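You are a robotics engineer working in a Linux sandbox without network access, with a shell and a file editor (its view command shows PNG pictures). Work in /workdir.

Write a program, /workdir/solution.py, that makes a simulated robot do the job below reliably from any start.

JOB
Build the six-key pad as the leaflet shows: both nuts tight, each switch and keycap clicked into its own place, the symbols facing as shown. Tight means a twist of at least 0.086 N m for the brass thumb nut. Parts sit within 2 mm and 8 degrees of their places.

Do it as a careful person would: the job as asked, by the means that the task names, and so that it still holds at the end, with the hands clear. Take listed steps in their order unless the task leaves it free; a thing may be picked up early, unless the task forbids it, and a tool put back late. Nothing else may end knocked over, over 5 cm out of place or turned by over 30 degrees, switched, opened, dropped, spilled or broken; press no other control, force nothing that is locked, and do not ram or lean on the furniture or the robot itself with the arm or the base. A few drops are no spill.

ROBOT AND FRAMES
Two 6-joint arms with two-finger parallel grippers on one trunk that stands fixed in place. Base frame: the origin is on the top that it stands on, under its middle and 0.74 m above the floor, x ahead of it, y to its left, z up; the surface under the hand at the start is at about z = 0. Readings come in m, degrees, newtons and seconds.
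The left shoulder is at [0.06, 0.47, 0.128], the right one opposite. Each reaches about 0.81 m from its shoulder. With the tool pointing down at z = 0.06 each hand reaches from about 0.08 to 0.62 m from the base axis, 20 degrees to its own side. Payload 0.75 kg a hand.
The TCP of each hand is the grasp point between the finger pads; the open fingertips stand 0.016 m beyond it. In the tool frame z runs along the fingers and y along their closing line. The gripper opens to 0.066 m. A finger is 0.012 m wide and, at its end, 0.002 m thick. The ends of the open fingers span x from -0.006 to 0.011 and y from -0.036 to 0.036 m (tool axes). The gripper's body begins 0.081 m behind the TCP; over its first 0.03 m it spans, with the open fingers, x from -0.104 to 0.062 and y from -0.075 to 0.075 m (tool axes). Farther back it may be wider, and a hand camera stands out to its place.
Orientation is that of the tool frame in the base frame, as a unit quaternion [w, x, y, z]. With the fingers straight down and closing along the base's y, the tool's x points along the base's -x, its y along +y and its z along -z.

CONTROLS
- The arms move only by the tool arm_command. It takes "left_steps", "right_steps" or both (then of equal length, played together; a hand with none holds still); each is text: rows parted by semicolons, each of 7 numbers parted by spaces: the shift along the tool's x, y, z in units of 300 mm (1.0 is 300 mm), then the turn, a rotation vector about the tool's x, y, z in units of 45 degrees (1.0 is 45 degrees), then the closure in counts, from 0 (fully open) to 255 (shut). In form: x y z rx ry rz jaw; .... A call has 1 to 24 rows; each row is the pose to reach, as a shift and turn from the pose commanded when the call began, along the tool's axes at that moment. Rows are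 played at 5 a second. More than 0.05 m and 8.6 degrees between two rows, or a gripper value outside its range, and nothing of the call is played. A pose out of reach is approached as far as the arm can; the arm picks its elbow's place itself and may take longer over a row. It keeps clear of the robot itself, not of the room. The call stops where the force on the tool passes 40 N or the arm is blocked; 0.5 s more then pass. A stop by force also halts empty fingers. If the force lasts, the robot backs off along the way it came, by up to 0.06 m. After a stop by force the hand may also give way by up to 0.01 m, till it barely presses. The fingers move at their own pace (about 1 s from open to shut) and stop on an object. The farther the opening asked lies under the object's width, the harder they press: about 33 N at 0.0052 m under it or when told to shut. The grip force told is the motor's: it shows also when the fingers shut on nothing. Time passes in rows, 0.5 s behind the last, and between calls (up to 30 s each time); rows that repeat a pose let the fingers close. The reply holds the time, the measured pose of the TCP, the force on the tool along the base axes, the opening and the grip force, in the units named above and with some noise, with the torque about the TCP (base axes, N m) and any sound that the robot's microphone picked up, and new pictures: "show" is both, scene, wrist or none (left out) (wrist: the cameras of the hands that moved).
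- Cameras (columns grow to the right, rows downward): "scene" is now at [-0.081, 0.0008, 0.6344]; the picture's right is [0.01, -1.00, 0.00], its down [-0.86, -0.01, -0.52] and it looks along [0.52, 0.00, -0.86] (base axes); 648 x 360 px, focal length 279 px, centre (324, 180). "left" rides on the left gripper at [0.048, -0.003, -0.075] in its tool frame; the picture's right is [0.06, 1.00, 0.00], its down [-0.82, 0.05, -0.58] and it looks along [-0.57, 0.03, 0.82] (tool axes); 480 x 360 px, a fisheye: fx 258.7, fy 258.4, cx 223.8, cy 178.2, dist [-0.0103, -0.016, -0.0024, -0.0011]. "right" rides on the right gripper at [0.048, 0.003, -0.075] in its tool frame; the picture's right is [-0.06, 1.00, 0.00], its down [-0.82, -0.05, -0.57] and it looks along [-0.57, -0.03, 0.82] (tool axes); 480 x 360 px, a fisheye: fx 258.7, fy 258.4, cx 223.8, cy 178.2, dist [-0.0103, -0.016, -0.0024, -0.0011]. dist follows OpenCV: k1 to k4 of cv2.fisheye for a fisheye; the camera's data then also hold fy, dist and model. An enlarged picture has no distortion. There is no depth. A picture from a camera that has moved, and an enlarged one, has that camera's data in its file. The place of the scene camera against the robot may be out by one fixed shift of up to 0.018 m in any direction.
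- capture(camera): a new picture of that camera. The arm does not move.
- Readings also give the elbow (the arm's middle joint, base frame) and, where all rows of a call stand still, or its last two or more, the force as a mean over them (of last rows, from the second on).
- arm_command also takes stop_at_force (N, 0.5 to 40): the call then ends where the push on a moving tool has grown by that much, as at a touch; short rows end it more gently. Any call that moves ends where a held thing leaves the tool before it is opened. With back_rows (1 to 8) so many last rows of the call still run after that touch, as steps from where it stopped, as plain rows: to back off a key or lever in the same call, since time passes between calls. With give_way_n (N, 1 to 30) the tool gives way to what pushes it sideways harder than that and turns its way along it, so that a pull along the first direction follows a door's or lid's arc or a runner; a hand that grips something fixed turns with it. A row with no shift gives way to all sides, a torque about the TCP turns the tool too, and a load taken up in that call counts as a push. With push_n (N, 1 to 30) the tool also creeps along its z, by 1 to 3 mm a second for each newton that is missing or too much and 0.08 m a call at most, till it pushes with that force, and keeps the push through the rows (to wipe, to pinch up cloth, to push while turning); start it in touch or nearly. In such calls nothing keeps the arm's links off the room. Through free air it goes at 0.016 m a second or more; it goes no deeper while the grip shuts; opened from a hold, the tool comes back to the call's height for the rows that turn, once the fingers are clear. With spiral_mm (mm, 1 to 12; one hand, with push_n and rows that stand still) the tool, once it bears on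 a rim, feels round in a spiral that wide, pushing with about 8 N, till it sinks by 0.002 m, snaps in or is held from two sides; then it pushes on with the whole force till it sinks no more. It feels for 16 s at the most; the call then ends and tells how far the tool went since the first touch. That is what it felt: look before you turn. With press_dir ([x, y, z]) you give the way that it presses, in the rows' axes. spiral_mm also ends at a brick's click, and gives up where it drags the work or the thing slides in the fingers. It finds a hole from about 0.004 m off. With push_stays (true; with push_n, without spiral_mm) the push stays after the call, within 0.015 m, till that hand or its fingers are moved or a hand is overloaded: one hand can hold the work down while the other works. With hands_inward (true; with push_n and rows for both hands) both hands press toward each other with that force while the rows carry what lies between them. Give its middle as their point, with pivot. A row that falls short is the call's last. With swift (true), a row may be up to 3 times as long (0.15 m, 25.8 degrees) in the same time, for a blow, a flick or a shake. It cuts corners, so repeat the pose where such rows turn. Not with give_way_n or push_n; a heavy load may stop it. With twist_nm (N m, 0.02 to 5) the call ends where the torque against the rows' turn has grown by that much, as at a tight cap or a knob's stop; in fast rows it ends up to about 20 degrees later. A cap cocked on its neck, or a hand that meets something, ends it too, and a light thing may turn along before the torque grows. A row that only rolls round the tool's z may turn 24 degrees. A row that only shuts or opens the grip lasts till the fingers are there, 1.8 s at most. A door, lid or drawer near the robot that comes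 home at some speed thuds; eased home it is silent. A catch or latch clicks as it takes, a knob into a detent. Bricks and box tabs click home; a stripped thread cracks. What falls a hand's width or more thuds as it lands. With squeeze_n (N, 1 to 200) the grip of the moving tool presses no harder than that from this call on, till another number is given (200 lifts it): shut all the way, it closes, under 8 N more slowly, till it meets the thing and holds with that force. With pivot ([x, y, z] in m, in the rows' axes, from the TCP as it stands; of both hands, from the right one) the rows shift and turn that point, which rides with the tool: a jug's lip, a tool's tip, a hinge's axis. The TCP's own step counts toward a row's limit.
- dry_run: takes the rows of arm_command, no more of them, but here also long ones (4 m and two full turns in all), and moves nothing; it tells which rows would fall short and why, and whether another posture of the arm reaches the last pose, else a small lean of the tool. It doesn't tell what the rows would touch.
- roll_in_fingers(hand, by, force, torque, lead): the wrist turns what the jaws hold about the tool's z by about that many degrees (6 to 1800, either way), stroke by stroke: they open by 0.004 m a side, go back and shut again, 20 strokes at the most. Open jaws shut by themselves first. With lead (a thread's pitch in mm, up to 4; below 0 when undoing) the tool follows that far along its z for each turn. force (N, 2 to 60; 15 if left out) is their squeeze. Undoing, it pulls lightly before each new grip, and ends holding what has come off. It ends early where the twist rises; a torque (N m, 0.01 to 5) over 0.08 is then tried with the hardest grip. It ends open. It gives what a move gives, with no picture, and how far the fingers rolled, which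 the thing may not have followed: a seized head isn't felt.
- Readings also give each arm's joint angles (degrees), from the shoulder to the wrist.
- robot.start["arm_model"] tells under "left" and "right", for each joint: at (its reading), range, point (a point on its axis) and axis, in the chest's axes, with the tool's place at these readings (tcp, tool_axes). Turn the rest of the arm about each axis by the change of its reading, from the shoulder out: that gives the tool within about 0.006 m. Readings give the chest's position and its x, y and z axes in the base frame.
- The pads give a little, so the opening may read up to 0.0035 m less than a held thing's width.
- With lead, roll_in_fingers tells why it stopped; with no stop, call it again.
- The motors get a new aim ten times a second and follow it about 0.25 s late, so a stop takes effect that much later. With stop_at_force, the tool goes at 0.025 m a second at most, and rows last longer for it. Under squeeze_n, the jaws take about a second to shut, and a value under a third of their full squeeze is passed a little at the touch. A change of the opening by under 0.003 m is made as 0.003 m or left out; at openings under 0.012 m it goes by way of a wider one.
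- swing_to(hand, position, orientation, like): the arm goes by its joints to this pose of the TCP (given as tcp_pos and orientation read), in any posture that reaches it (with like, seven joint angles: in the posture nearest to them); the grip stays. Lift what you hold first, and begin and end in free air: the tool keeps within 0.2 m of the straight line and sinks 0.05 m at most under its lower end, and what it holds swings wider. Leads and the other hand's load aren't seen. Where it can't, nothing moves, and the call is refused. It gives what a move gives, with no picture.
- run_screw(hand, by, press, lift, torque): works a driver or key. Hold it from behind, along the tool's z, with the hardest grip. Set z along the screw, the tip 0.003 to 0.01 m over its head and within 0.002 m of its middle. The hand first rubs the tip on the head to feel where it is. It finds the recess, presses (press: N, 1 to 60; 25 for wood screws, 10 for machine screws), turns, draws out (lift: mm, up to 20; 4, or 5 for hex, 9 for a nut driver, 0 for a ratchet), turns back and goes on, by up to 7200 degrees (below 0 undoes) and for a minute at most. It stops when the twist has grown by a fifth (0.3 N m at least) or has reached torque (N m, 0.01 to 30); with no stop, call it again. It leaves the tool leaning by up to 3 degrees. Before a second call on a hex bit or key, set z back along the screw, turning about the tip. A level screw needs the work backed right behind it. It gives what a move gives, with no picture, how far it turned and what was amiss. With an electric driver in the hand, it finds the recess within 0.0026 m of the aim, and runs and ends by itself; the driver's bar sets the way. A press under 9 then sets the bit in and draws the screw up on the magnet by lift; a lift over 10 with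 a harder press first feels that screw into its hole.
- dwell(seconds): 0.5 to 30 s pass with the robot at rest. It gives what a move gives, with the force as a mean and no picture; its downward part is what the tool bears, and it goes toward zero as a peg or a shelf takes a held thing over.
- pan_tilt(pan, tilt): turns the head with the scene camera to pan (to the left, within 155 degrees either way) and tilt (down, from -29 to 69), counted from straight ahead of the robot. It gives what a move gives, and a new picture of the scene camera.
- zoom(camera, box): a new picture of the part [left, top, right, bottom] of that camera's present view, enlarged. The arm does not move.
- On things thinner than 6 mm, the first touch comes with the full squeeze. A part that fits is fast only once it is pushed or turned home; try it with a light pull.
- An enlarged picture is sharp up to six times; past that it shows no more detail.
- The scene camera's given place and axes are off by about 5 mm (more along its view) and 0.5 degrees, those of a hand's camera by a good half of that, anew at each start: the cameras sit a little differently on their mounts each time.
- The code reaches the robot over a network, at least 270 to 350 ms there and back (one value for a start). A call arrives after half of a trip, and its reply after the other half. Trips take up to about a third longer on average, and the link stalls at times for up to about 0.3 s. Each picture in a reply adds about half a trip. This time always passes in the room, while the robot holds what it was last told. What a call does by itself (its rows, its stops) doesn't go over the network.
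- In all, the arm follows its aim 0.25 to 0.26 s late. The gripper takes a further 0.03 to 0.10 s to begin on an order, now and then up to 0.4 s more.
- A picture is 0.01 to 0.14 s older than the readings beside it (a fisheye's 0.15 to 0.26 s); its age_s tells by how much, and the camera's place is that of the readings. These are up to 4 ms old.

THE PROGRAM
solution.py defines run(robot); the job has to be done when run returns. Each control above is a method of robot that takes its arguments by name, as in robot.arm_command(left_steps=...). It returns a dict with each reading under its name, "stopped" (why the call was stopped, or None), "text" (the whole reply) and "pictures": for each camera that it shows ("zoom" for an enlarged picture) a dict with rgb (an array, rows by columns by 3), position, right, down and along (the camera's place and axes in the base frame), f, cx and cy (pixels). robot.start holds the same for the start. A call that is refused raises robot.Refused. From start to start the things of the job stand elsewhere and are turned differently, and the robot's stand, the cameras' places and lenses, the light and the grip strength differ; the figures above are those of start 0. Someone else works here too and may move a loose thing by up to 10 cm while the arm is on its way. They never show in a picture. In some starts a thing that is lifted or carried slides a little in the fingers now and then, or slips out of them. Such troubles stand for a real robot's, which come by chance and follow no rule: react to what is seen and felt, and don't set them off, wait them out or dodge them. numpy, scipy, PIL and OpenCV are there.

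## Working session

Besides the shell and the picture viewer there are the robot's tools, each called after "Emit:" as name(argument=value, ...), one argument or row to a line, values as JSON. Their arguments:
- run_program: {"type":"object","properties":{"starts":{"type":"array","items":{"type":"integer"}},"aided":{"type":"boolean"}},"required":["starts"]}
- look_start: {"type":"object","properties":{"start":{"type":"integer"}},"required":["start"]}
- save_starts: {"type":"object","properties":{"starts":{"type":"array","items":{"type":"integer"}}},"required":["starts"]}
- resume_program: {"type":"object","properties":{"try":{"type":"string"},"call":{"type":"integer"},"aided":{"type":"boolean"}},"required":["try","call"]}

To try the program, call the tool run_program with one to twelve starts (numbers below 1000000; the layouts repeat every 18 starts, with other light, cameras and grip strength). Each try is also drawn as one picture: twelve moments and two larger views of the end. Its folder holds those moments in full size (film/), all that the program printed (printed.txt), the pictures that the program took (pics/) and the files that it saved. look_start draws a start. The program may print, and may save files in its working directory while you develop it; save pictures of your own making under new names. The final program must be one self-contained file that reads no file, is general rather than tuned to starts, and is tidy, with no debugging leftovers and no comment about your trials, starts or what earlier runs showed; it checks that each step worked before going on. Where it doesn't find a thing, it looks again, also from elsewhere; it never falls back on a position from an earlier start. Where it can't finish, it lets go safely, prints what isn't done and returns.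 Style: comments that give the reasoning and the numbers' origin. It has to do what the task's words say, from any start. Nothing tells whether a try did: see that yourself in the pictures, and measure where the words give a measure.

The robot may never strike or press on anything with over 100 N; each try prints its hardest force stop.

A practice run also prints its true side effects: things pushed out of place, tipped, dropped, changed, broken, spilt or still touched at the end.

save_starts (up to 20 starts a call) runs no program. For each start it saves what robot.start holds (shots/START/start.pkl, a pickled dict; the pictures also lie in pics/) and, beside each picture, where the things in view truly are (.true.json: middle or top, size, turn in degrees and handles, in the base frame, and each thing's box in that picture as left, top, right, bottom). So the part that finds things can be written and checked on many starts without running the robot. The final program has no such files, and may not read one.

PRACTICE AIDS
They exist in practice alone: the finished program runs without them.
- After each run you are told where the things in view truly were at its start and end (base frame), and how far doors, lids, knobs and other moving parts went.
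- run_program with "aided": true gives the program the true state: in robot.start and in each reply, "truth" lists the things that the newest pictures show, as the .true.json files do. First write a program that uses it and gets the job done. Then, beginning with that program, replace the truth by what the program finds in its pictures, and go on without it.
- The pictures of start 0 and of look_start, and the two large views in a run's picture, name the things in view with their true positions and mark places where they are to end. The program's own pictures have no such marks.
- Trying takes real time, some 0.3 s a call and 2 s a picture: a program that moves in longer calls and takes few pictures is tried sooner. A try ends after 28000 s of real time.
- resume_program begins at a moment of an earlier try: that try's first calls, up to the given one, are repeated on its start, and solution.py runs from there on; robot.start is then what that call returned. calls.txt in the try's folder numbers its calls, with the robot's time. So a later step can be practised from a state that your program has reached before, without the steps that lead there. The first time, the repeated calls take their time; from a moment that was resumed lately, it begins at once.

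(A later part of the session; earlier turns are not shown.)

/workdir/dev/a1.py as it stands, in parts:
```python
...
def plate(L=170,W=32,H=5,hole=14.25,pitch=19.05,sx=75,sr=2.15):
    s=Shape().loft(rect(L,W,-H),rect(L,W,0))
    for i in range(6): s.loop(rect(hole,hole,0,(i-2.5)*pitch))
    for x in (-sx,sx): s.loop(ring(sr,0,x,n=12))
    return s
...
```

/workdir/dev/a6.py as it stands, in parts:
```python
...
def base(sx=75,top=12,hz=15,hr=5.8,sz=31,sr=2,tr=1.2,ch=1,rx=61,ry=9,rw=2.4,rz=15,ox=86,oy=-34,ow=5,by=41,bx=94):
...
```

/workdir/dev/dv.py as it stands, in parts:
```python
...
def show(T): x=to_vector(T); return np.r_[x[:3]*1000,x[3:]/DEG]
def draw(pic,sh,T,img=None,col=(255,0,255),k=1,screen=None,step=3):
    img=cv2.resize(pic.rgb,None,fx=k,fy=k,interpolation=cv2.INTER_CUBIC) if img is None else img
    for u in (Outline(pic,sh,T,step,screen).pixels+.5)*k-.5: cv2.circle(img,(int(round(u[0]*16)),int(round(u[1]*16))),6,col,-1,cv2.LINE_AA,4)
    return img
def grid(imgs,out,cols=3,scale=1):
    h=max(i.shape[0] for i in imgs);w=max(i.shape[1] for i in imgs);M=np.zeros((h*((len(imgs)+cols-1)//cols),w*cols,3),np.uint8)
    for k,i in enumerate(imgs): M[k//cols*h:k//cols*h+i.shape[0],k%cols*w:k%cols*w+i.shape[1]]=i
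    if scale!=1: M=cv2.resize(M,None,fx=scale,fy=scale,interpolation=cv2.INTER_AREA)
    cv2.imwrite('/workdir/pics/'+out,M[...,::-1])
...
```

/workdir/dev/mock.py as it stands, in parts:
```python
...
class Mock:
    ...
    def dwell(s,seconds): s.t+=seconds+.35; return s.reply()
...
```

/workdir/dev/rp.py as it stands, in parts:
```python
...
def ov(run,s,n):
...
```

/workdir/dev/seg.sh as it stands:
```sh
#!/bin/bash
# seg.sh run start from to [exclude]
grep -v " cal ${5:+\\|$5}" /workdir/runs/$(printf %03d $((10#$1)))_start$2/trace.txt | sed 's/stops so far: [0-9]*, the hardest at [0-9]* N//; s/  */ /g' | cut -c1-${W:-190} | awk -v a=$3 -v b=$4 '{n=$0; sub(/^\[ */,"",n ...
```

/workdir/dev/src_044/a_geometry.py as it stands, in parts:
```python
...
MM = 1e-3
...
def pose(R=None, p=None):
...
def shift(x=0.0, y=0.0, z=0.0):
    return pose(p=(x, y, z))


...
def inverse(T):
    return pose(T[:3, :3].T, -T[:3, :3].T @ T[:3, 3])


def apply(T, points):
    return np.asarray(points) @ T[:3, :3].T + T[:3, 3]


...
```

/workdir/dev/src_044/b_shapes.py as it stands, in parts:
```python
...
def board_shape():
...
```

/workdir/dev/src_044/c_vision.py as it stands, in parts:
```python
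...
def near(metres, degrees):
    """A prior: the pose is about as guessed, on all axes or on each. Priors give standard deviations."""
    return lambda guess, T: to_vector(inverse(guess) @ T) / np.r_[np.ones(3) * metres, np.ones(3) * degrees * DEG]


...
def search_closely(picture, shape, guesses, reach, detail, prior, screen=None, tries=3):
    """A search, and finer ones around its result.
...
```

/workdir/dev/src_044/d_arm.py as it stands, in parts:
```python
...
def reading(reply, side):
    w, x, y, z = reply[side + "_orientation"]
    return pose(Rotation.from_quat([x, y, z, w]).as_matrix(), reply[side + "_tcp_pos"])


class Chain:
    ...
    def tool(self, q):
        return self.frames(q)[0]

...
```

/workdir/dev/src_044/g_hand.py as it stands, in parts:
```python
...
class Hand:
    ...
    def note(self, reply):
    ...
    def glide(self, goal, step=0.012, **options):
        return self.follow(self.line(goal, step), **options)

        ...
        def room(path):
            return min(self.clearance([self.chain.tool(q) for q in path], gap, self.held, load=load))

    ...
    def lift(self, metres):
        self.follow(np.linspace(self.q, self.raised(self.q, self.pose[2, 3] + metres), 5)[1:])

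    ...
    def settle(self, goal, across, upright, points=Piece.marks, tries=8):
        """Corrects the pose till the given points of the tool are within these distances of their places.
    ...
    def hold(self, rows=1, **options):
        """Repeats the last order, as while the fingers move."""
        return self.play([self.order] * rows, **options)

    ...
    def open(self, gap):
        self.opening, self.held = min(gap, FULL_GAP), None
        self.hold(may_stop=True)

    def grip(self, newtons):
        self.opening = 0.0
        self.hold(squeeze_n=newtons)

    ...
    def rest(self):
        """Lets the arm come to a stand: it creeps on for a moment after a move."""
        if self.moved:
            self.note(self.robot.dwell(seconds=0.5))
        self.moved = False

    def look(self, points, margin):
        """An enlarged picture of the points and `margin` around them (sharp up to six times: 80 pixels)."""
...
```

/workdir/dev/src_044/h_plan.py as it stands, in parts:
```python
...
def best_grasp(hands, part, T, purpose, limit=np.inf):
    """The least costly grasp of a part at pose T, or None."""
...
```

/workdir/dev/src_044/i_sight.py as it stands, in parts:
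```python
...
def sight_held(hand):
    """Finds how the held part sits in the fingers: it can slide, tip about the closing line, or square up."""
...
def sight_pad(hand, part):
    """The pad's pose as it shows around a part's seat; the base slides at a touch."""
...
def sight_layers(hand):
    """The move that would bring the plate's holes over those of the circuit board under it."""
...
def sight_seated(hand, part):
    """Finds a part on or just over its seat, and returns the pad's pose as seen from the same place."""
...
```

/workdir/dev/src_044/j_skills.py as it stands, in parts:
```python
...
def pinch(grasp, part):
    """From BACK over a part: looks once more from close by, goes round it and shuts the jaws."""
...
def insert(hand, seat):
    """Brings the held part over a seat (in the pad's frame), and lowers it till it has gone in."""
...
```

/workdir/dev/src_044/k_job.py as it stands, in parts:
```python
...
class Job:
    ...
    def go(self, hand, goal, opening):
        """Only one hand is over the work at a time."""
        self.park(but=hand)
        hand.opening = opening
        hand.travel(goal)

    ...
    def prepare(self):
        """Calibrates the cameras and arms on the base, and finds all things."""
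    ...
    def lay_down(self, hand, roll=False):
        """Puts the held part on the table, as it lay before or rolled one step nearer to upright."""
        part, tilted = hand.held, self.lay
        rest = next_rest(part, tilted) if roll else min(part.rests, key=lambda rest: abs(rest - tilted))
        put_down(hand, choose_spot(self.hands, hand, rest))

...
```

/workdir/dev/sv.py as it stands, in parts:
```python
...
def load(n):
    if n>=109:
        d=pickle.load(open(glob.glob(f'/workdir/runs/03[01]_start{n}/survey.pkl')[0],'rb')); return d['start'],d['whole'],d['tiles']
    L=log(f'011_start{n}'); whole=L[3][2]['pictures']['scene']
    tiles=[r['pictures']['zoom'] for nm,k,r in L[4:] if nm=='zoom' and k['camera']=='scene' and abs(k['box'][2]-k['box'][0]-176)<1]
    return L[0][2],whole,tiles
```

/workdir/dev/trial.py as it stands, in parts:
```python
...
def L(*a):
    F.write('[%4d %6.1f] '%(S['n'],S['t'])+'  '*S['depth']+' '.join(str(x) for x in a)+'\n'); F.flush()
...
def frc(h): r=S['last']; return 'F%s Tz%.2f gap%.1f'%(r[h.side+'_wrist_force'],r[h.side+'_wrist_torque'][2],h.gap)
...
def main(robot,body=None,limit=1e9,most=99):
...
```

```bash
cd /workdir/dev; cat > z1.py <<'E'
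from rp import *
import sys
def rings(run,s,n,padn):
    p,shape,st,screen,fit=ov(run,s,n)
    _,_,_,_,pf=ov(run,s,padn)
    pad=pf.pose; seat=shift(z=SEAT_Z*MM)
    under=pad@seat
    # what hides: everything in screen
    b=board_shape()
    f=search_closely(p,b,[under@shift(z=z*MM) for z in (0,1)],3*MM,.45*MM,near(2*MM,2),screen,4)
    print(n,'%.2f/%d'%(f.share,f.count),show(inverse(under)@f.pose))
    return draw(p,b,f.pose,screen=screen,step=6)
ims=[rings(44,202,n,n) for n in (16,18,20)]
ims+=[ov(44,202,n)[0].rgb for n in (21,)]
grid(ims,'/tmp/m.png',2,1.4)
E
OMP_NUM_THREADS=1 python z1.py; sed -n 1,40p dv.py
```

```text
16 0.95/98 [-0.37 -0.12  0.19  0.   -0.06 -0.27]
18 0.96/82 [-0.8  -0.17  0.06  0.01 -0.29 -0.2 ]
20 0.95/119 [-0.78  1.54  0.29 -0.04 -0.26 -0.61]
"""dev helpers"""
import sys,pickle,json,glob,os
sys.path.insert(0,'/workdir/src')
from c_vision import *
np.set_printoptions(precision=2,suppress=True,linewidth=200)
def show(T): x=to_vector(T); return np.r_[x[:3]*1000,x[3:]/DEG]
def draw(pic,sh,T,img=None,col=(255,0,255),k=1,screen=None,step=3):
    img=cv2.resize(pic.rgb,None,fx=k,fy=k,interpolation=cv2.INTER_CUBIC) if img is None else img
    for u in (Outline(pic,sh,T,step,screen).pixels+.5)*k-.5: cv2.circle(img,(int(round(u[0]*16)),int(round(u[1]*16))),6,col,-1,cv2.LINE_AA,4)
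    return img
def grid(imgs,out,cols=3,scale=1):
    h=max(i.shape[0] for i in imgs);w=max(i.shape[1] for i in imgs);M=np.zeros((h*((len(imgs)+cols-1)//cols),w*cols,3),np.uint8)
    for k,i in enumerate(imgs): M[k//cols*h:k//cols*h+i.shape[0],k%cols*w:k%cols*w+i.shape[1]]=i
    if scale!=1: M=cv2.resize(M,None,fx=scale,fy=scale,interpolation=cv2.INTER_AREA)
    cv2.imwrite('/workdir/pics/'+out,M[...,::-1])
def log(run): return pickle.load(open(glob.glob(f'/workdir/runs/{run}*/log.pkl')[0],'rb'))
def truth(n):
    out={}
    for m in (n%18,n%18+18,n%18+36):
        for f in glob.glob(f'/workdir/shots/{m}/pics/*.true.json'):
            for t in json.load(open(f))['things']:
                k=t['name']
                if k in out and np.linalg.norm(np.subtract(out[k]['centre'],t['centre']))>.01: k+='2'
                out[k]=t
    return out
def tcp(r,s):
    q=r[s+'_orientation']; return pose(Rotation.from_quat([*q[1:],q[0]]).as_matrix(),r[s+'_tcp_pos'])
def bundle(groups,make,par,free,rounds=(4,3,2),prior=None,pw=0.3,screen=None):
    """groups: list of dict(pics=[(pic,arg)],T=pose,T0=); make(arg,**par)->Shape. Linearised joint solve."""
    for r in rounds:
        for it in range(2):
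            H=np.eye(len(free))*pw**2; g=np.zeros(len(free)); back=[]; shares=[]
            for G in groups:
                Js=[];Ps=[];rs=[];ws=[]
                for pic,arg in G['pics']:
                    sh=make(arg,**par); o=Outline(pic,sh,G['T'],screen=G.get('screen'))
                    if len(o.points)<5: continue
                    o.match(r); res,J=o.misfit(G['T']); e=sh.edges[o.edge]; d=e[:,3:6]-e[:,:3]; t=((o.points-e[:,:3])*d).sum(1)/(d*d).sum(1)
                    cols=[]
                    for k in free:
```

```bash
cd /workdir; cp solution.py dev/stub_trial.py; cat solution.py; cat > solution.py <<'E'
def run(robot):
    t=robot.capture(camera='scene').get('truth')
    t=t if isinstance(t,list) else t['things']
    for x in t:
        if x['name'] in('keypad base','keypad circuit board','switch plate'): print(x)
E
python - <<'E'
import pickle
for x in pickle.load(open('/workdir/runs/044_start202/truth_end.pkl','rb')):
    if any(k in x['name'] for k in ('base','board','plate','nut')): print(x)
E
ls -d runs/036*; grep -h "seated\|LAYERS" runs/036_start105/trace.txt | cut -c1-330 | head
```

```text
import sys
sys.path.insert(0,'/workdir/dev')
def run(robot):
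    import trial
    trial.main(robot,limit=4600,most=20)
{'name': 'keypad base', 'centre': [0.145, -0.072, 0.016], 'size': [0.19, 0.084, 0.031], 'yaw': -84.0, 'tilt': 0, 'foot_top_z': [0.0, 0.031]}
{'name': 'keypad circuit board', 'centre': [0.156, -0.071, 0.022], 'size': [0.17, 0.05, 0.005], 'yaw': -85.0, 'tilt': 1, 'foot_top_z': [0.018, 0.027]}
{'name': 'switch plate', 'centre': [0.145, -0.072, 0.024], 'size': [0.17, 0.032, 0.005], 'yaw': -84.0, 'tilt': 1, 'foot_top_z': [0.02, 0.029]}
{'name': 'brass thumb nut', 'centre': [0.153, -0.147, 0.034], 'size': [0.018, 0.018, 0.012], 'yaw': -24.0, 'tilt': 0, 'foot_top_z': [0.028, 0.04]}
{'name': 'brass thumb nut', 'centre': [0.137, 0.002, 0.031], 'size': [0.018, 0.018, 0.012], 'yaw': -106.0, 'tilt': 0, 'foot_top_z': [0.025, 0.037]}
runs/036_start100
runs/036_start101
runs/036_start102
runs/036_start104
runs/036_start105
runs/036_start106
runs/036_start107
runs/036_start108
runs/036_start111
runs/036_start113
runs/036_start114
runs/036_start117
[ 148  253.2]   seated circuit board ov13 0.95/313 [-0.16 -0.16 -0.42 -0.07 -0.22 -0.14] aside 0.38 h -0.13
[ 214  344.3]   seated switch plate ov24 1.00/362 [ 0.33 -0.58  0.17  0.16 -0.87  0.02] aside 0.69 h 1.33
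[ 278  426.9]   seated switch plate ov36 0.96/395 [ 0.39 -0.07  0.6   0.17 -0.91 -0.09] aside 0.44 h 1.81
[ 364  536.9]   seated switch plate ov52 0.96/404 [ 0.08  0.49  0.72  0.06 -0.91 -0.01] aside 0.51 h 1.92
[ 436  629.2]   seated switch plate ov64 0.95/403 [-0.41 -0.04  0.62  0.12 -0.96 -0.07] aside 0.45 h 1.90
[ 498  709.5]   seated switch plate ov76 0.95/402 [-0.11 -0.42  0.77  0.14 -1.05 -0.06] aside 0.51 h 2.16
[ 556  785.1]   seated switch plate ov88 0.95/398 [-0.07  0.26  0.76  0.11 -1.05 -0.05] aside 0.33 h 2.16
[ 618  865.5]   seated switch plate ov100 0.96/402 [ 0.04  0.27  0.84  0.09 -1.09 -0.07] aside 0.38 h 2.29
```

Emit:
resume_program(
  try="044_start202",
  call=200,
  aided=true,
)

```text
start 202: the program ran to its end; ended at 319 s after 1 calls; force stops 0; side effects: none; picture: runs/045_start202/film.png
truly, at the start (base frame, m): keypad base middle [0.145, -0.07, 0.016], turned -84.0 degrees; keypad circuit board middle [0.367, 0.205, 0.016], turned -90.0 degrees; switch plate middle [0.295, -0.283, 0.003], turned -91.0 degrees; brass thumb nut middle [0.273, -0.014, 0.006], turned -109.0 degrees; brass thumb nut middle [0.325, 0.061, 0.006], turned -45.0 degrees; red key switch middle [0.067, 0.182, 0.008], turned -17.0 degrees; yellow key switch middle [0.136, 0.131, 0.008], turned -140.0 degrees; blue key switch middle [0.13, 0.083, 0.008], turned 107.0 degrees; brown key switch middle [0.125, 0.293, 0.008], turned 137.0 degrees; green key switch middle [0.439, 0.126, 0.008], turned -42.0 degrees; purple key switch middle [0.205, 0.295, 0.008], turned 146.0 degrees; white keycap middle [0.319, -0.415, 0.006], turned 166.0 degrees; teal keycap middle [0.229, -0.202, 0.006], turned 166.0 degrees; grey keycap middle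 [0.039, -0.273, 0.006], turned 150.0 degrees; orange keycap middle [0.242, -0.329, 0.006], turned -53.0 degrees; black keycap middle [0.414, -0.141, 0.006], turned 118.0 degrees
truly, at the end (base frame, m): keypad base middle [0.145, -0.071, 0.016], turned -84.0 degrees; keypad circuit board middle [0.156, -0.069, 0.022], turned -85.0 degrees; switch plate middle [0.145, -0.071, 0.024], turned -84.0 degrees; brass thumb nut middle [0.273, -0.014, 0.006], turned -109.0 degrees; brass thumb nut middle [0.325, 0.061, 0.006], turned -45.0 degrees; red key switch middle [0.067, 0.182, 0.008], turned -17.0 degrees; yellow key switch middle [0.136, 0.131, 0.008], turned -140.0 degrees; blue key switch middle [0.13, 0.083, 0.008], turned 107.0 degrees; brown key switch middle [0.125, 0.293, 0.008], turned 137.0 degrees; green key switch middle [0.439, 0.126, 0.008], turned -42.0 degrees; purple key switch middle [0.205, 0.295, 0.008], turned 146.0 degrees; teal keycap middle [0.229, -0.202, 0.006], turned 166.0 degrees; grey keycap middle [0.039, -0.273, 0.006], turned 150.0 degrees; orange keycap middle [0.242, -0.329, 0.006], turned -53.0 degrees; black keycap middle [0.414, -0.141, 0.006], turned 118.0 degrees; pink keycap middle [0.343, -0.161, 0.006], turned 128.0 degrees
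{'name': 'keypad base', 'centre': [0.145, -0.071, 0.016], 'size': [0.19, 0.084, 0.031], 'yaw': -84.0, 'tilt': 0, 'foot_top_z': [0.0, 0.031]}
{'name': 'keypad circuit board', 'centre': [0.156, -0.069, 0.022], 'size': [0.17, 0.05, 0.005], 'yaw': -85.0, 'tilt': 1, 'foot_top_z': [0.018, 0.026]}
{'name': 'switch plate', 'centre': [0.145, -0.071, 0.024], 'size': [0.17, 0.032, 0.005], 'yaw': -84.0, 'tilt': 1, 'foot_top_z': [0.02, 0.028]}
```

```bash
cd /workdir
cat src/f_survey.py; cat dev/ed.py
```

```text
from e_things import *


# ---------------------------------------------------------------- finding things on the table

TABLE = (-0.08, 0.64), (-0.52, 0.52)    # the part of the table that the arms can reach (x, y)


def top_view(whole, tiles=(), grain=0.7 * MM):
    """Redraws pictures taken from one place as if that camera had looked straight down."""
    eye = whole.pose[:3, 3]
    xs, ys = (np.arange(high - grain / 2, low, -grain) for low, high in TABLE)
    ground = np.stack(np.broadcast_arrays(xs[:, None], ys, 0.0), -1).reshape(-1, 3)
    rgb = np.zeros((len(xs), len(ys), 3), np.float32)
    for picture in (whole, *tiles):
        pixels = picture.project(ground).astype(np.float32)
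        seen = picture.inside(pixels, 2).reshape(rgb.shape[:2])
        layer = cv2.remap(picture.rgb, pixels.reshape(*seen.shape, 2), None, cv2.INTER_LINEAR,
                          borderMode=cv2.BORDER_REPLICATE)
        if picture is whole:
            rgb[:] = first = layer
            blind = ~seen
        elif seen.any():
            # Each enlarged picture has an exposure of its own.
            rgb[seen] = layer[seen] * (first[seen].mean(0) / (layer[seen].mean(0) + 1e-3))
    view = Picture(dict(rgb=rgb.clip(0, 255).astype(np.uint8), position=eye, right=(0, -1, 0), down=(-1, 0, 0),
                        along=(0, 0, -1), f=eye[2] / grain, cx=(TABLE[1][1] - eye[1]) / grain,
                        cy=(TABLE[0][1] - eye[0]) / grain))
    view.blind = blind.astype(np.uint8)
    return view


def cover(view, things, margin=2):
    """Which pixels of a top view show one of the things or nothing, or lie within `margin` of those."""
    mask = view.blind.copy()
    for thing in things:
        for corners in thing.shape.hulls:
            points = apply(thing.pose, corners)
            points[:, 2] = points[:, 2].clip(None, view.pose[2, 3] - 0.03)
            cv2.fillConvexPoly(mask, cv2.convexHull(view.project(points).round().astype(np.int32)), 1)
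    return cv2.dilate(mask, np.ones((2 * margin + 1,) * 2, np.uint8))


def table_colour(view, things):
    """The bare table's colour at each pixel: the median over 12 cm, large things left out."""
    rgb = view.rgb.copy()
    taken = cover(view, things, 6) > 0
    rgb[taken] = np.median(rgb[~taken][::17], axis=0)
    small = cv2.medianBlur(cv2.resize(rgb, None, fx=1 / 8, fy=1 / 8, interpolation=cv2.INTER_AREA), 21)
    return cv2.resize(small, rgb.shape[1::-1]).astype(np.float32) + 1


def find_large(view, thing, shape, taken, prior, level=0.0, rolls=(0,), pitches=(0,)):
    """The best fit of a large thing anywhere in a top view, but on the things already `taken`."""
    middle = shift(*np.mean(TABLE, axis=1), level)
    grain = view.grain(middle[:3, 3])
    # With steps of 4 degrees, the ends of these things are off by 3 mm at the most.
    edges = EdgeMap(view, 3 * MM / grain, 0.45 / grain, cover(view, taken))
    found = [(*edges.slide(shape, middle @ turn("z", yaw) @ turn("x", roll)), roll)
             for yaw in range(0, 360 // thing.turns, 4) for roll in rolls[::2]]
    places = []
    for _, T, roll in sorted(found, key=lambda found: -found[0]):
        T = T @ turn("x", -roll)
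        if len(places) < 4 and all(distance(T, other) > 0.02 or angle(T, other) > 15 for other in places):
            places.append(T)
    return max((search(view.around(T[:3, 3], shape.radius + 0.05), shape,
                       [swivel(T, yaw) @ turn("y", pitch) @ turn("x", roll)
                        for yaw in range(-6, 7, 2) for roll in rolls for pitch in pitches],
                       0.025, 1.2 * MM, prior) for T in places), key=lambda fit: fit.share)


def find_stand(view, stand, room):
    """Boards hide most of a stand's edges, so it is found as a dark patch of its size."""
    shade = (view.smooth / table_colour(view, room.things())).mean(2)
    dark = np.clip(0.62 - shade, -0.15, 0.15) * (1 - cover(view, room.things())) * (1 - cover(view, [room.robot], 35))
    dark = cv2.resize(dark.astype(np.float32), None, fx=1 / 3, fy=1 / 3, interpolation=cv2.INTER_AREA)
    best = 0.0, None
    for yaw in range(0, 180, 3):
        patch = np.zeros((91, 91), np.float32)
        for extra, value in ((8, -1), (0, 1)):
            corners = apply(turn("z", yaw), rect(131 + extra, 54 + extra, 0) * MM)
            cv2.fillConvexPoly(patch, np.round(45 - corners[:, 1::-1] / 3 / view.grain((0, 0, 0))).astype(np.int32), value)
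        _, merit, _, pixel = cv2.minMaxLoc(cv2.filter2D(dark, -1, patch, borderType=cv2.BORDER_CONSTANT))
        if merit > best[0]:
            best = merit, stand.lying(*view.on_level(np.multiply(pixel, 3) + 1, 4 * MM)[0, :2], yaw)
    if best[0] < 15:        # a quarter of a stand scores about 50
        return None
    T = best[1]
    return search(view.around(T[:3, 3], 0.12), stand.shape, [swivel(T, yaw) for yaw in range(-4, 5, 2)], 8 * MM, MM,
                  resting(MM, 0.3), room.screen(T[:3, 3], 0.07)).pose


def changes(view, earlier, base):
    """How much each pixel differs from an earlier top view, from 0 to 1, allowing for the pad's slide."""
    now, then = (8 * np.sqrt(cv2.GaussianBlur(v.smooth, (0, 0), 1.5) + 8) for v in (view, earlier))
    then *= np.median((now / then)[::9, ::9], axis=(0, 1))
    if base.pose is not None:
        corners = (view.project(apply(T, rect(150, 60, PLATE_TOP)[:3] * MM)) for T in (earlier.poses[base], base.pose))
        slid = cv2.warpAffine(then, cv2.getAffineTransform(*map(np.float32, corners)), then.shape[1::-1])
        then = np.where(cover(view, [base], 15)[..., None] > 0, slid, then)
    change = ((now - then) ** 2).sum(2)
    return change / (change + 6.0 ** 2)     # the grain gives about 1, and a piece 10 to 50


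def unexplained(view, room, changed):
    """The middles of patches of edges that are new or, failing an earlier view, unaccounted for; strongest first."""
    root = 8 * np.sqrt(view.smooth + 8)
    slope = ((cv2.Sobel(root, -1, 1, 0) ** 2 + cv2.Sobel(root, -1, 0, 1) ** 2) / 64).sum(2)
    edges = slope ** 2 / (slope ** 2 + 12.0 ** 2)
    found = [part for part in room.things() if part in room.parts and not part.mounted]
    if changed is None:
        found += [part for part in room.things() if part.mounted and isinstance(part, Piece)]
        for thing in room.things(room.robot):
            for pixel in Outline(view, thing.shape, thing.pose, 2).pixels:
                cv2.circle(edges, pixel.round().astype(int).tolist(), 4, 0, -1)
    edges *= (1 - cover(view, [room.robot, room.leaflet, *found], 3)) * (1 if changed is None else changed)
    density = cv2.GaussianBlur(edges, (0, 0), 6.5 * MM / view.grain((0, 0, 0)))
    while True:
        _, peak, _, pixel = cv2.minMaxLoc(density)
        if peak < 0.05:
            return
        yield pixel
        cv2.circle(density, pixel, round(0.02 / view.grain((0, 0, 0))), 0, -1)


def pixels_of(view, points):
    """The rows and the columns at which points show."""
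    return tuple(np.clip(view.project(points), 0, (view.width - 1, view.height - 1)).round().astype(int).T[::-1])


def colour_seen(view, table, piece, T):
    hidden = piece.blank.hides(piece.paint, apply(inverse(T), view.pose[:3, 3]))
    at = pixels_of(view, apply(T, piece.paint[~hidden | hidden.all()]))
    return np.median(100 * view.smooth[at] / table[at], axis=0)


def colour_misfit(seen, own):
    """About 1 or less for a match, and over 1.5 for the nearest other colour. Shade spares the hue."""
    (light, chroma), (own_light, own_chroma) = ((c.mean(), c - c.mean()) for c in (seen + 1, own))
    vivid, own_vivid = np.linalg.norm(chroma) / light, np.linalg.norm(own_chroma) / own_light
    hue = np.arccos(np.clip(unit(chroma) @ unit(own_chroma), -1, 1)) / DEG * min(1, own_vivid / 0.3) ** 2
    return float(np.linalg.norm([hue / 12, (vivid - own_vivid) / (0.12 + 0.3 * own_vivid),
                                 np.log(light / own_light) / 0.25]))


def find_pieces(view, room, pieces, tumbled, changed):
    """Fits a nut, a switch and a cap to each patch, and shares the patches out by fit and colour.

    Pieces lie in their likeliest pose unless they may have `tumbled`; fallen onto something, they may lie anyhow.
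    """
    table = table_colour(view, room.things())
    costs, poses, known = [], [], []
    for pixel in islice(unexplained(view, room, changed), len(pieces) + 10):
        ray = np.concatenate([view.on_level(pixel, z * MM) for z in range(40, -1, -1)])
        level = max(ray[room.clearance(ray) < 0, 2], default=0.0)
        point = view.on_level(pixel, level + 7 * MM)[0]
        patch, screen, tried = view.around(point, 0.04), room.screen(point, 0.02), {}
        anyhow = tumbled and level > 4 * MM
        for piece in pieces:
            if type(piece) not in tried:
                tilts = piece.rests if tumbled else piece.rests[:1]
                guesses = [T for z in {0.0, level} for T in piece.guesses(point, z, tilts)]
                fit = search(patch, piece.blank, guesses, 12 * MM, 0.8 * MM, resting(MM, 1.5), screen)
                if anyhow and fit.share < 0.8:
                    guesses = piece.guesses(point, level - 3 * MM, range(0, 180, 20))
                    fit = max(fit, search(patch, piece.blank, guesses, 12 * MM, 0.8 * MM, near(4 * MM, 10), screen, 6),
                              key=lambda found: found.share)
                twice = any(kind is type(piece) and distance(T, fit.pose) < 5 * MM for kind, T in known)
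                known.append((type(piece), fit.pose))
                tried[type(piece)] = fit.pose, colour_seen(view, table, piece, fit.pose), 4 * (1 - fit.share + twice)
        found = [tried[type(piece)] for piece in pieces]
        costs.append([cost + colour_misfit(colour, piece.colour) + sum(distance(T, bad) < 8 * MM for bad in piece.bad_leads)
                      for piece, (T, colour, cost) in zip(pieces, found)])
        poses.append([T for T, _, _ in found])
    limit = 3.5 if changed is None else 6       # something new is worth a close look, however it fits
    costs = np.reshape(costs, (-1, len(pieces))).clip(None, limit)
    for i, k in zip(*linear_sum_assignment(costs)):
        if costs[i, k] < limit:
            piece, T = pieces[k], poses[i][k]
            piece.pose = search_closely(view.around(T[:3, 3], 0.03), piece.shape, piece.facings(T), 3 * MM, 0.7 * MM,
                                        resting(MM, 1.5), room.screen(T[:3, 3], 0.02), tries=4).pose


def find_again(view, room, thing):
    """The pose of a thing that a top view shows within a few millimetres of where it was, or None."""
    shape, own, reach, yaws = thing.shape, [], 5 * MM, (0,)
    if thing is room.base:
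        # One key further along, the pad still fits fairly well, so the search has to reach the better place.
        shape, own, reach, yaws = room.pad(), [part for part in room.parts if part.mounted], 0.05, range(-8, 9, 2)
    point = thing.pose[:3, 3]
    patch = view.around(point, shape.radius + reach + 0.015)
    if min(patch.width, patch.height) < 20:
        return None
    prior = near(3 * MM, 3) if thing in room.parts else resting(0.5 * MM, 0.2)
    fit = search(patch, shape, [swivel(thing.pose, yaw) for yaw in yaws], reach, MM, prior,
                 room.screen(point, shape.radius, thing, *own))
    if isinstance(thing, Piece):
        colour = colour_seen(view, table_colour(view, room.things()), thing, fit.pose)
        if colour_misfit(colour, thing.colour) > 2:
            return None
    if fit.share < 0.55:
        return None
    return fit.pose if thing in room.parts else flat(fit.pose)


def find_leaflet(view, room):
    guesses = [shift(0.48) @ turn("z", yaw) for yaw in range(-30, 31, 2)]
    room.leaflet.pose = search(view, room.leaflet.shape, guesses, 0.2, 3 * MM, resting(6 * MM, 0.5)).pose


def find_landmarks(view, room, head):
    """Finds the base and the tray, which tell the scene camera's height and tilt, and their sightings."""
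    room.base.pose = room.tray.pose = None
    find_leaflet(view, room)
    sightings, stance = [], inverse(head.correction) @ view.pose
    for thing in (room.base, room.tray):
        fit = find_large(view, thing, thing.shape, room.things(), resting(10 * MM, 1))
        if fit.share > 0.55:
            thing.pose = fit.pose
            sightings.append(Sighting(head, stance, thing, view, fit))
    if room.base.pose is None:
        raise Trouble("the scene camera shows no base")
    calibrate(sightings)
    view.pose = head.viewpoint(stance)
    find_leaflet(view, room)
    return sightings


def find_flat(view, room, thing, shape):
    """The pose of the base or the tray, wherever on the table a top view shows it, or None."""
    taken = [other for other in room.things() if not other.mounted and other not in room.parts[2:]]
    fit = find_large(view, thing, shape, taken, resting(MM, 0.3))
    return flat(fit.pose) if fit.share > 0.55 else None


def find_missing(view, room, tumbled=True, changed=None):
    """Looks all over a top view for the things that have no pose."""
    for thing, shape in ((room.base, room.pad()), (room.tray, room.tray.shape)):
        if thing.pose is None:
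            thing.pose = find_flat(view, room, thing, shape)
    for board, level in product(room.parts[1::-1], (8, PLATE_TOP)):
        if board.pose is None and not board.mounted:
            # Half off its stand, a board leans by up to 35 degrees across and 8 along. Dropped, it may lie on the pad.
            beneath = room.stands if level < DECK_Z else [room.base, room.parts[0], *room.stands]
            fit = find_large(view, board, board.shape, room.things(*beneath), resting(30 * MM, 15), level * MM,
                             (-30, -15, 0, 15, 30), (-6, 0, 6))
            printed = cover(view, [room.leaflet])[pixels_of(view, fit.pose[None, :3, 3])].any()
            board.pose = board.like(fit.pose, board.heading) if fit.share > 0.65 and not printed else None
    for stand in room.stands:
        if stand.pose is None:
            stand.pose = find_stand(view, stand, room)
    pieces = [piece for piece in room.parts[2:] if piece.pose is None and not piece.mounted]
    if pieces:
        find_pieces(view, room, pieces, tumbled, changed)


# ---------------------------------------------------------------- calibration

class Sighting:
    """A fit of a landmark (a thing that lies flat on the table) by a camera that stood at `stance`."""

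    def __init__(self, camera, stance, landmark, picture, fit):
        self.camera, self.stance, self.landmark = camera, stance, landmark
        self.view = inverse(picture.pose) @ fit.pose
        self.root = 3 * np.linalg.cholesky(fit.information + np.eye(6)).T

    def misfit(self, T):
        return self.root @ to_vector(inverse(self.camera.viewpoint(self.stance) @ self.view) @ T)


def calibrate(sightings):
    """Finds the errors of the cameras and arms, and the landmarks' places, that best fit all sightings.

    Returns each sighting's misfit in standard deviations.
    """
    cameras, marks = (list(dict.fromkeys(getattr(s, name) for s in sightings)) for name in ("camera", "landmark"))
    starts = [flat(mark.pose) for mark in marks]
    ends = np.cumsum([len(camera.ERRORS) for camera in cameras])

    def misfits(x):
        *errors, places = np.split(x, ends)
        for camera, sizes in zip(cameras, errors):
            camera.set_errors(sizes * camera.ERRORS)
        for mark, T, (dx, dy, yaw) in zip(marks, starts, places.reshape(-1, 3)):
            mark.pose = shift(dx * 0.1, dy * 0.1) @ swivel(T, yaw * 10)
        return np.array([s.misfit(s.landmark.pose) for s in sightings])

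    x, weights = np.zeros(ends[-1] + 3 * len(marks)), np.ones((len(sightings), 1))
    for _ in range(6):
        now, unity = misfits(x), np.eye(len(x))
        J = np.stack([((misfits(x + step * 1e-5) - now) * weights).ravel() / 1e-5 for step in unity], 1)
        x = x - np.linalg.solve(J.T @ J + unity, J.T @ (now * weights).ravel() + x)
        sizes = np.sqrt((misfits(x) ** 2).mean(1))
        weights = 1 / np.sqrt(1 + (sizes[:, None] / 2) ** 2)
    return sizes


class Head:
    """The scene camera. It is turned once and then stays, so that one correction holds for it."""

    ERRORS = np.r_[[10 * MM] * 3, [0.5 * DEG] * 3]

    def __init__(self, robot):
        self.robot, self.correction, self.centre = robot, np.eye(4), np.eye(4)

    def set_errors(self, x):
        self.correction = self.centre @ from_vector(x) @ inverse(self.centre)

    def viewpoint(self, given):
        return self.correction @ given

    def view(self):
        """A top view of the table, from enlarged pictures that each hold about 0.45 by 0.25 m."""
        whole = Picture(self.robot.capture(camera="scene")["pictures"]["scene"])
        self.centre = shift(*whole.pose[:3, 3])
        size, tile = np.array([whole.width, whole.height]), np.array([176, 98])
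        pixels = whole.project([(x, y, 0) for x in (-0.05, 0.56) for y in (-0.48, 0.48)])
        low, high = pixels.min(0).clip(0, size), pixels.max(0).clip(0, size)
        us, vs = (np.linspace(a, b - t, int(np.ceil((b - a) / (t - 4)))) for a, b, t in zip(low, high, tile))
        tiles = [Picture(self.robot.zoom(camera="scene", box=[u, v, u + tile[0], v + tile[1]])["pictures"]["zoom"])
                 for v in vs for u in us]
        for picture in (whole, *tiles):
            picture.pose = self.viewpoint(picture.pose)
        return top_view(whole, tiles)
"""small edit helpers"""
def sub(f,a,b,n=1):
    s=open(f).read(); assert s.count(a)>=1,(f,a); assert n!=1 or s.count(a)==1,(f,a,s.count(a)); open(f,'w').write(s.replace(a,b))
def between(f,a,b,new):
    s=open(f).read(); i=s.index(a); j=s.index(b,i) if b else len(s); open(f,'w').write(s[:i]+new+s[j:])
```

```bash
cd /workdir; cat > dev/e8.py <<'E'
"""recovery of a jammed PCB, from resume 044_start202 call 200"""
from trial import *
import trial
STATE='/workdir/dev/state202.pkl'
def tr(robot,tag):
    t=robot.capture(camera='scene').get('truth'); t=t if isinstance(t,list) else t['things']
    s=[(x['name'][-5:],x['centre'],x['yaw'],x['tilt'],x['foot_top_z']) for x in t if x['name'] in('keypad base','keypad circuit board','switch plate')]
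    L(tag,s); print(tag,s)
def setup(robot):
    robot.start=dict(pickle.load(open('/workdir/shots/202/start.pkl','rb')))
    job=k_job.Job(robot); room=job.room; r=robot.dwell(seconds=.5)
    for h in job.hands: h.note(r); h.order=reading(r,h.side); h.adrift=True; h.opening=h.gap
    for p in room.parts[:2]: p.mounted=True
    if os.path.exists(STATE):
        st=pickle.load(open(STATE,'rb'))
        for h,(ch,cam) in zip(job.hands,st['hands']): h.chain,h.camera=ch,cam
        job.head.correction,job.head.centre=st['head']
        for t,T in zip([room.leaflet,room.tray,*room.stands,room.base,*room.parts],st['poses']): t.pose=T
        return job
    bare=room.base.shape; room.base.shape=room.pad(keys=False); room.base.shape.hulls=bare.hulls
    job.prepare(); room.base.shape=bare
    pickle.dump(dict(hands=[(h.chain,h.camera) for h in job.hands],head=(job.head.correction,job.head.centre),poses=[t.pose for t in [room.leaflet,room.tray,*room.stands,room.base,*room.parts]]),open(STATE,'wb'))
    return job
def over(job,board):
    grasp=best_grasp(job.hands,board,job.room.base.pose@board.seat,'move'); L('grasp',grasp.hand.side,grasp.cost,show(grasp.tool),grasp.opening)
    job.go(grasp.hand,job.room.base.pose@board.seat@grasp.tool@shift(z=-BACK),grasp.opening); return grasp
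def body(robot):
    job=setup(robot); room=job.room; board,plate=room.parts[:2]
    tr(robot,'before')
    g=over(job,plate); j_skills.sight_layers(g.hand)
    for force in (25,40):
        end=copy.copy(board); end.places=[(-72,0,0,32)]; end.depths=(-1,0); end.mounted=False
        g=over(job,end); h=g.hand
        pad=j_skills.sight_pad(h,room.parts[2])
        goal=pad@board.seat@g.tool
        h.glide(goal@shift(z=-2*MM),5*MM); h.settle(goal,.7*MM,.5*MM)
        h.grip(force); L('gap',h.gap,frc(h)); h.hold(5); L('gap',h.gap); tr(robot,'squeezed')
        h.open(g.opening); h.lift(.025); tr(robot,'after')
        g=over(job,plate); j_skills.sight_layers(g.hand); j_skills.sight_seated(g.hand,plate); plate.mounted=True
E
cat > solution.py <<'E'
import sys
sys.path.insert(0,'/workdir/dev')
def run(robot):
    import trial,e8
    trial.main(robot,e8.body,limit=4600,most=20)
E
ls shots | tr '\n' ' '; head -12 src/a_geometry.py
```

```text
0 1 10 11 12 13 14 15 16 17 18 19 2 20 21 22 23 24 25 26 27 28 29 3 30 31 32 33 34 38 4 5 56 6 7 74 8 9 import copy
from contextlib import suppress
from functools import partial
from itertools import islice, product

import cv2
import numpy as np
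from scipy.optimize import linear_sum_assignment
from scipy.spatial import ConvexHull
from scipy.spatial.transform import Rotation

MM = 1e-3
```

Emit:
save_starts(
  starts=[202],
)

```text
shots/202: start.pkl, pics/000_scene.true.json, pics/000_right.true.json, pics/000_left.true.json
```

Emit:
resume_program(
  try="044_start202",
  call=200,
  aided=true,
)

```text
start 202: the program ran to its end; ended at 591 s after 147 calls; force stops 0; side effects: none; picture: runs/047_start202/film.png
truly, at the start (base frame, m): keypad base middle [0.145, -0.07, 0.016], turned -84.0 degrees; keypad circuit board middle [0.367, 0.205, 0.016], turned -90.0 degrees; switch plate middle [0.295, -0.283, 0.003], turned -91.0 degrees; brass thumb nut middle [0.273, -0.014, 0.006], turned -109.0 degrees; brass thumb nut middle [0.325, 0.061, 0.006], turned -45.0 degrees; red key switch middle [0.067, 0.182, 0.008], turned -17.0 degrees; yellow key switch middle [0.136, 0.131, 0.008], turned -140.0 degrees; blue key switch middle [0.13, 0.083, 0.008], turned 107.0 degrees; brown key switch middle [0.125, 0.293, 0.008], turned 137.0 degrees; green key switch middle [0.439, 0.126, 0.008], turned -42.0 degrees; purple key switch middle [0.205, 0.295, 0.008], turned 146.0 degrees; white keycap middle [0.319, -0.415, 0.006], turned 166.0 degrees; teal keycap middle [0.229, -0.202, 0.006], turned 166.0 degrees; grey keycap middle [0.039, -0.273, 0.006], turned 150.0 degrees; orange keycap middle [0.242, -0.329, 0.006], turned -53.0 degrees; black keycap middle [0.414, -0.141, 0.006], turned 118.0 degrees
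truly, at the end (base frame, m): keypad base middle [0.145, -0.07, 0.016], turned -84.0 degrees; keypad circuit board middle [0.155, -0.069, 0.022], turned -84.0 degrees; switch plate middle [0.145, -0.071, 0.024], turned -84.0 degrees; brass thumb nut middle [0.273, -0.014, 0.006], turned -109.0 degrees; brass thumb nut middle [0.325, 0.061, 0.006], turned -45.0 degrees; red key switch middle [0.067, 0.182, 0.008], turned -17.0 degrees; yellow key switch middle [0.136, 0.131, 0.008], turned -140.0 degrees; blue key switch middle [0.13, 0.083, 0.008], turned 107.0 degrees; brown key switch middle [0.125, 0.293, 0.008], turned 137.0 degrees; green key switch middle [0.439, 0.126, 0.008], turned -42.0 degrees; purple key switch middle [0.205, 0.295, 0.008], turned 146.0 degrees; teal keycap middle [0.229, -0.202, 0.006], turned 166.0 degrees; grey keycap middle [0.039, -0.273, 0.006], turned 150.0 degrees; orange keycap middle [0.242, -0.329, 0.006], turned -53.0 degrees; black keycap middle [0.414, -0.141, 0.006], turned 118.0 degrees; pink keycap middle [0.343, -0.161, 0.006], turned 128.0 degrees
before [(' base', [0.145, -0.071, 0.016], -84.0, 0, [0.0, 0.031]), ('board', [0.156, -0.069, 0.022], -85.0, 1, [0.018, 0.026]), ('plate', [0.145, -0.071, 0.024], -84.0, 1, [0.02, 0.028])]
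squeezed [(' base', [0.145, -0.071, 0.016], -84.0, 0, [0.0, 0.031]), ('board', [0.155, -0.069, 0.023], -85.0, 1, [0.018, 0.027]), ('plate', [0.146, -0.071, 0.024], -84.0, 1, [0.02, 0.029])]
after [(' base', [0.145, -0.071, 0.016], -84.0, 0, [0.0, 0.031]), ('board', [0.155, -0.069, 0.022], -85.0, 1, [0.018, 0.026]), ('plate', [0.146, -0.071, 0.024], -84.0, 1, [0.02, 0.028])]
squeezed [(' base', [0.145, -0.07, 0.016], -84.0, 0, [0.0, 0.031]), ('board', [0.155, -0.069, 0.023], -84.0, 1, [0.018, 0.027]), ('plate', [0.145, -0.071, 0.024], -84.0, 1, [0.02, 0.029])]
after [(' base', [0.145, -0.07, 0.016], -84.0, 0, [0.0, 0.031]), ('board', [0.155, -0.069, 0.022], -84.0, 1, [0.018, 0.026]), ('plate', [0.145, -0.071, 0.024], -84.0, 1, [0.02, 0.028])]
sim 587 s, real 250 s, cpu 24 s, calls 146
```

```bash
cd /workdir; W=200 dev/seg.sh 47 202 75 200 | grep -v again; d=runs/047_start202/ov; ls $d/*.jpg | tr '\n' ' '
```

```text
[ 84 466.5] survey missing [] base [150.07 -69.54 0. 0. 0. -83.37]
[ 85 466.5] before [(' base', [0.145, -0.071, 0.016], -84.0, 0, [0.0, 0.031]), ('board', [0.156, -0.069, 0.022], -85.0, 1, [0.018, 0.026]), ('plate', [0.145, -0.071, 0.024], -84.0, 1, [0.02, 0.028])]
[ 85 466.5] grasp right 0.006402389658108132 [ 0. 0. 1.2 180. -0. 0. ] 44
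[ 87 483.7] travel right [150.03 -69.21 51.8 ] [ 77. 17. 99. 0. 67. -20.]
[ 89 485.1] pad ov1 0.97/343 [ 0.35 -0.31 0.43 0. -0.08 0.07]
[ 90 485.1] LAYERS ov2 0.95/174 [-0.81 1.95 -0.75]
[ 90 485.1] grasp left 4.541799108906974 [-72. 0. -1. 0. 180. 0.] 44
[ 91 491.2] travel right [ 300. -451.1 190. ] [ 5. -21. 116. -1. 88. 5.]
[ 94 498.7] travel left [141.57 1.92 48. ] [82. 29. 80. -2. 68. -7.]
[ 96 500.0] pad ov3 0.92/216 [-0.4 -0.13 0.17 0. -0.04 -0.19]
[ 104 511.6] settle [ 0.41 0.79 0.43 -0.15 0.03 -0.05]
[ 105 517.4] gap 33.4 F[0.4, -2.6, 0.5] Tz0.01 gap33.4
[ 106 519.3] gap 33.4
[ 107 519.3] squeezed [(' base', [0.145, -0.071, 0.016], -84.0, 0, [0.0, 0.031]), ('board', [0.155, -0.069, 0.023], -85.0, 1, [0.018, 0.027]), ('plate', [0.146, -0.071, 0.024], -84.0, 1, [0.02, 0.029]
[ 110 522.8] after [(' base', [0.145, -0.071, 0.016], -84.0, 0, [0.0, 0.031]), ('board', [0.155, -0.069, 0.022], -85.0, 1, [0.018, 0.026]), ('plate', [0.146, -0.071, 0.024], -84.0, 1, [0.02, 0.028])]
[ 110 522.8] grasp right 0.006269378221317206 [ 0. 0. 1.2 180. -0. 0. ] 44
[ 112 529.5] travel left [300. 451.3 190. ] [ 7. -22. 117. -2. 83. 1.]
[ 114 535.2] travel right [149.34 -69.27 51.8 ] [ 77. 17. 99. 0. 67. -20.]
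[ 116 536.6] pad ov4 0.97/340 [ 0.41 0.97 0.33 0. -0.08 0.37]
[ 117 536.6] LAYERS ov5 0.98/173 [-0.69 1.02 -0.69]
[ 118 536.6] pad ov6 0.98/275 [-0.45 -0.46 0.22 -0.01 -0. 0.04]
[ 119 536.6] seated switch plate ov7 1.00/382 [ 0.21 0.58 0.85 0.08 -0.79 -0.05] aside 0.69 h 1.89 [(' base', [0.145, -0.071, 0.016], -84.0, 0), ('board', [0.155, -0.069, 0.022], -85.0, 1), ('plate', 
[ 119 536.6] grasp left 4.541751632214882 [-72. 0. -1. 0. 180. 0.] 44
[ 120 544.2] travel right [ 300. -451.1 190. ] [ 5. -21. 116. -1. 88. 5.]
[ 123 551.5] travel left [141.38 2.29 48. ] [82. 29. 80. -1. 68. -7.]
[ 125 552.9] pad ov8 0.95/214 [-0.13 -0.39 0.16 0. -0.04 -0.12]
[ 131 562.0] settle [ 0.04 0.1 0.45 -0.14 -0.04 -0.13]
[ 132 567.9] gap 33.0 F[0.4, 1.3, 0.0] Tz-0.03 gap33.0
[ 133 569.7] gap 33.0
[ 134 569.7] squeezed [(' base', [0.145, -0.07, 0.016], -84.0, 0, [0.0, 0.031]), ('board', [0.155, -0.069, 0.023], -84.0, 1, [0.018, 0.027]), ('plate', [0.145, -0.071, 0.024], -84.0, 1, [0.02, 0.029])
[ 137 573.2] after [(' base', [0.145, -0.07, 0.016], -84.0, 0, [0.0, 0.031]), ('board', [0.155, -0.069, 0.022], -84.0, 1, [0.018, 0.026]), ('plate', [0.145, -0.071, 0.024], -84.0, 1, [0.02, 0.028])]
[ 137 573.2] grasp right 0.00644786582750204 [ 0. 0. 1.2 180. -0. 0. ] 44
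[ 139 580.0] travel left [300. 451.3 190. ] [ 7. -22. 116. -2. 83. 2.]
[ 141 585.7] travel right [149.29 -69.16 51.8 ] [ 77. 17. 98. 0. 67. -20.]
[ 143 587.1] pad ov9 0.97/342 [ 0.29 0.62 0.39 -0. -0.07 0.17]
[ 144 587.1] LAYERS ov10 0.97/174 [-0.67 0.9 -0.71]
[ 145 587.1] pad ov11 0.99/262 [-0.37 -0.44 0.3 -0. -0. 0.05]
[ 146 587.1] seated switch plate ov12 1.00/388 [ 0.05 0.59 0.85 -0.06 -0.8 -0.04] aside 0.64 h 1.90 [(' base', [0.145, -0.07, 0.016], -84.0, 0), ('board', [0.155, -0.069, 0.022], -84.0, 1), ('plate', 
runs/047_start202/ov/001.jpg runs/047_start202/ov/002.jpg runs/047_start202/ov/003.jpg runs/047_start202/ov/004.jpg runs/047_start202/ov/005.jpg runs/047_start202/ov/006.jpg runs/047_start202/ov/007.jpg runs/047_start202/ov/008.jpg runs/047_start202/ov/009.jpg runs/047_start202/ov/010.jpg runs/047_start202/ov/011.jpg runs/047_start202/ov/012.jpg 
```

```bash
cd /workdir; cat >> dev/e8.py <<'E'
def snap(h,pt,name,m=.012):
    p=h.look([pt],m); cv2.imwrite(name+'.png',p.rgb[...,::-1])
def body2(robot):
    job=setup(robot); room=job.room; board,plate=room.parts[:2]
    tr(robot,'before')
    g=over(job,plate); h=g.hand; plate.mounted=False
    j_skills.pinch(g,plate); h.lift(.025); tr(robot,'plate up'); j_skills.sight_held(h); job.lay=0; job.lay_down(h)
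    end=copy.copy(board); end.places=[(-72,0,0,32)]; end.depths=(-1,0); end.mounted=False
    g=over(job,end); h=g.hand
    pad=j_skills.sight_pad(h,room.parts[2]); tr(robot,'plate off')
    snap(h,apply(pad,(-.075,0,.021)),'left_stud'); snap(h,apply(pad,(.075,0,.021)),'right_stud')
    goal=pad@board.seat@g.tool
    h.glide(goal@shift(z=-2*MM),5*MM); h.settle(goal,.7*MM,.5*MM)
    snap(h,apply(pad,(-.075,0,.021)),'left_stud2')
    h.grip(30); L('gap',h.gap,frc(h)); tr(robot,'held')
    for z in (2,4,6):
        h.glide(shift(z=z*MM)@goal,MM); h.rest(); L('up',frc(h),h.pose[2,3]-goal[2,3]); tr(robot,'up%d'%z); snap(h,apply(pad,(-.075,0,.021)),'up%d'%z)
    h.glide(goal,MM); h.open(g.opening); h.lift(.025); tr(robot,'after')
E
sed -i 's/e8.body,/e8.body2,/' solution.py
```

```text
(no output)
```

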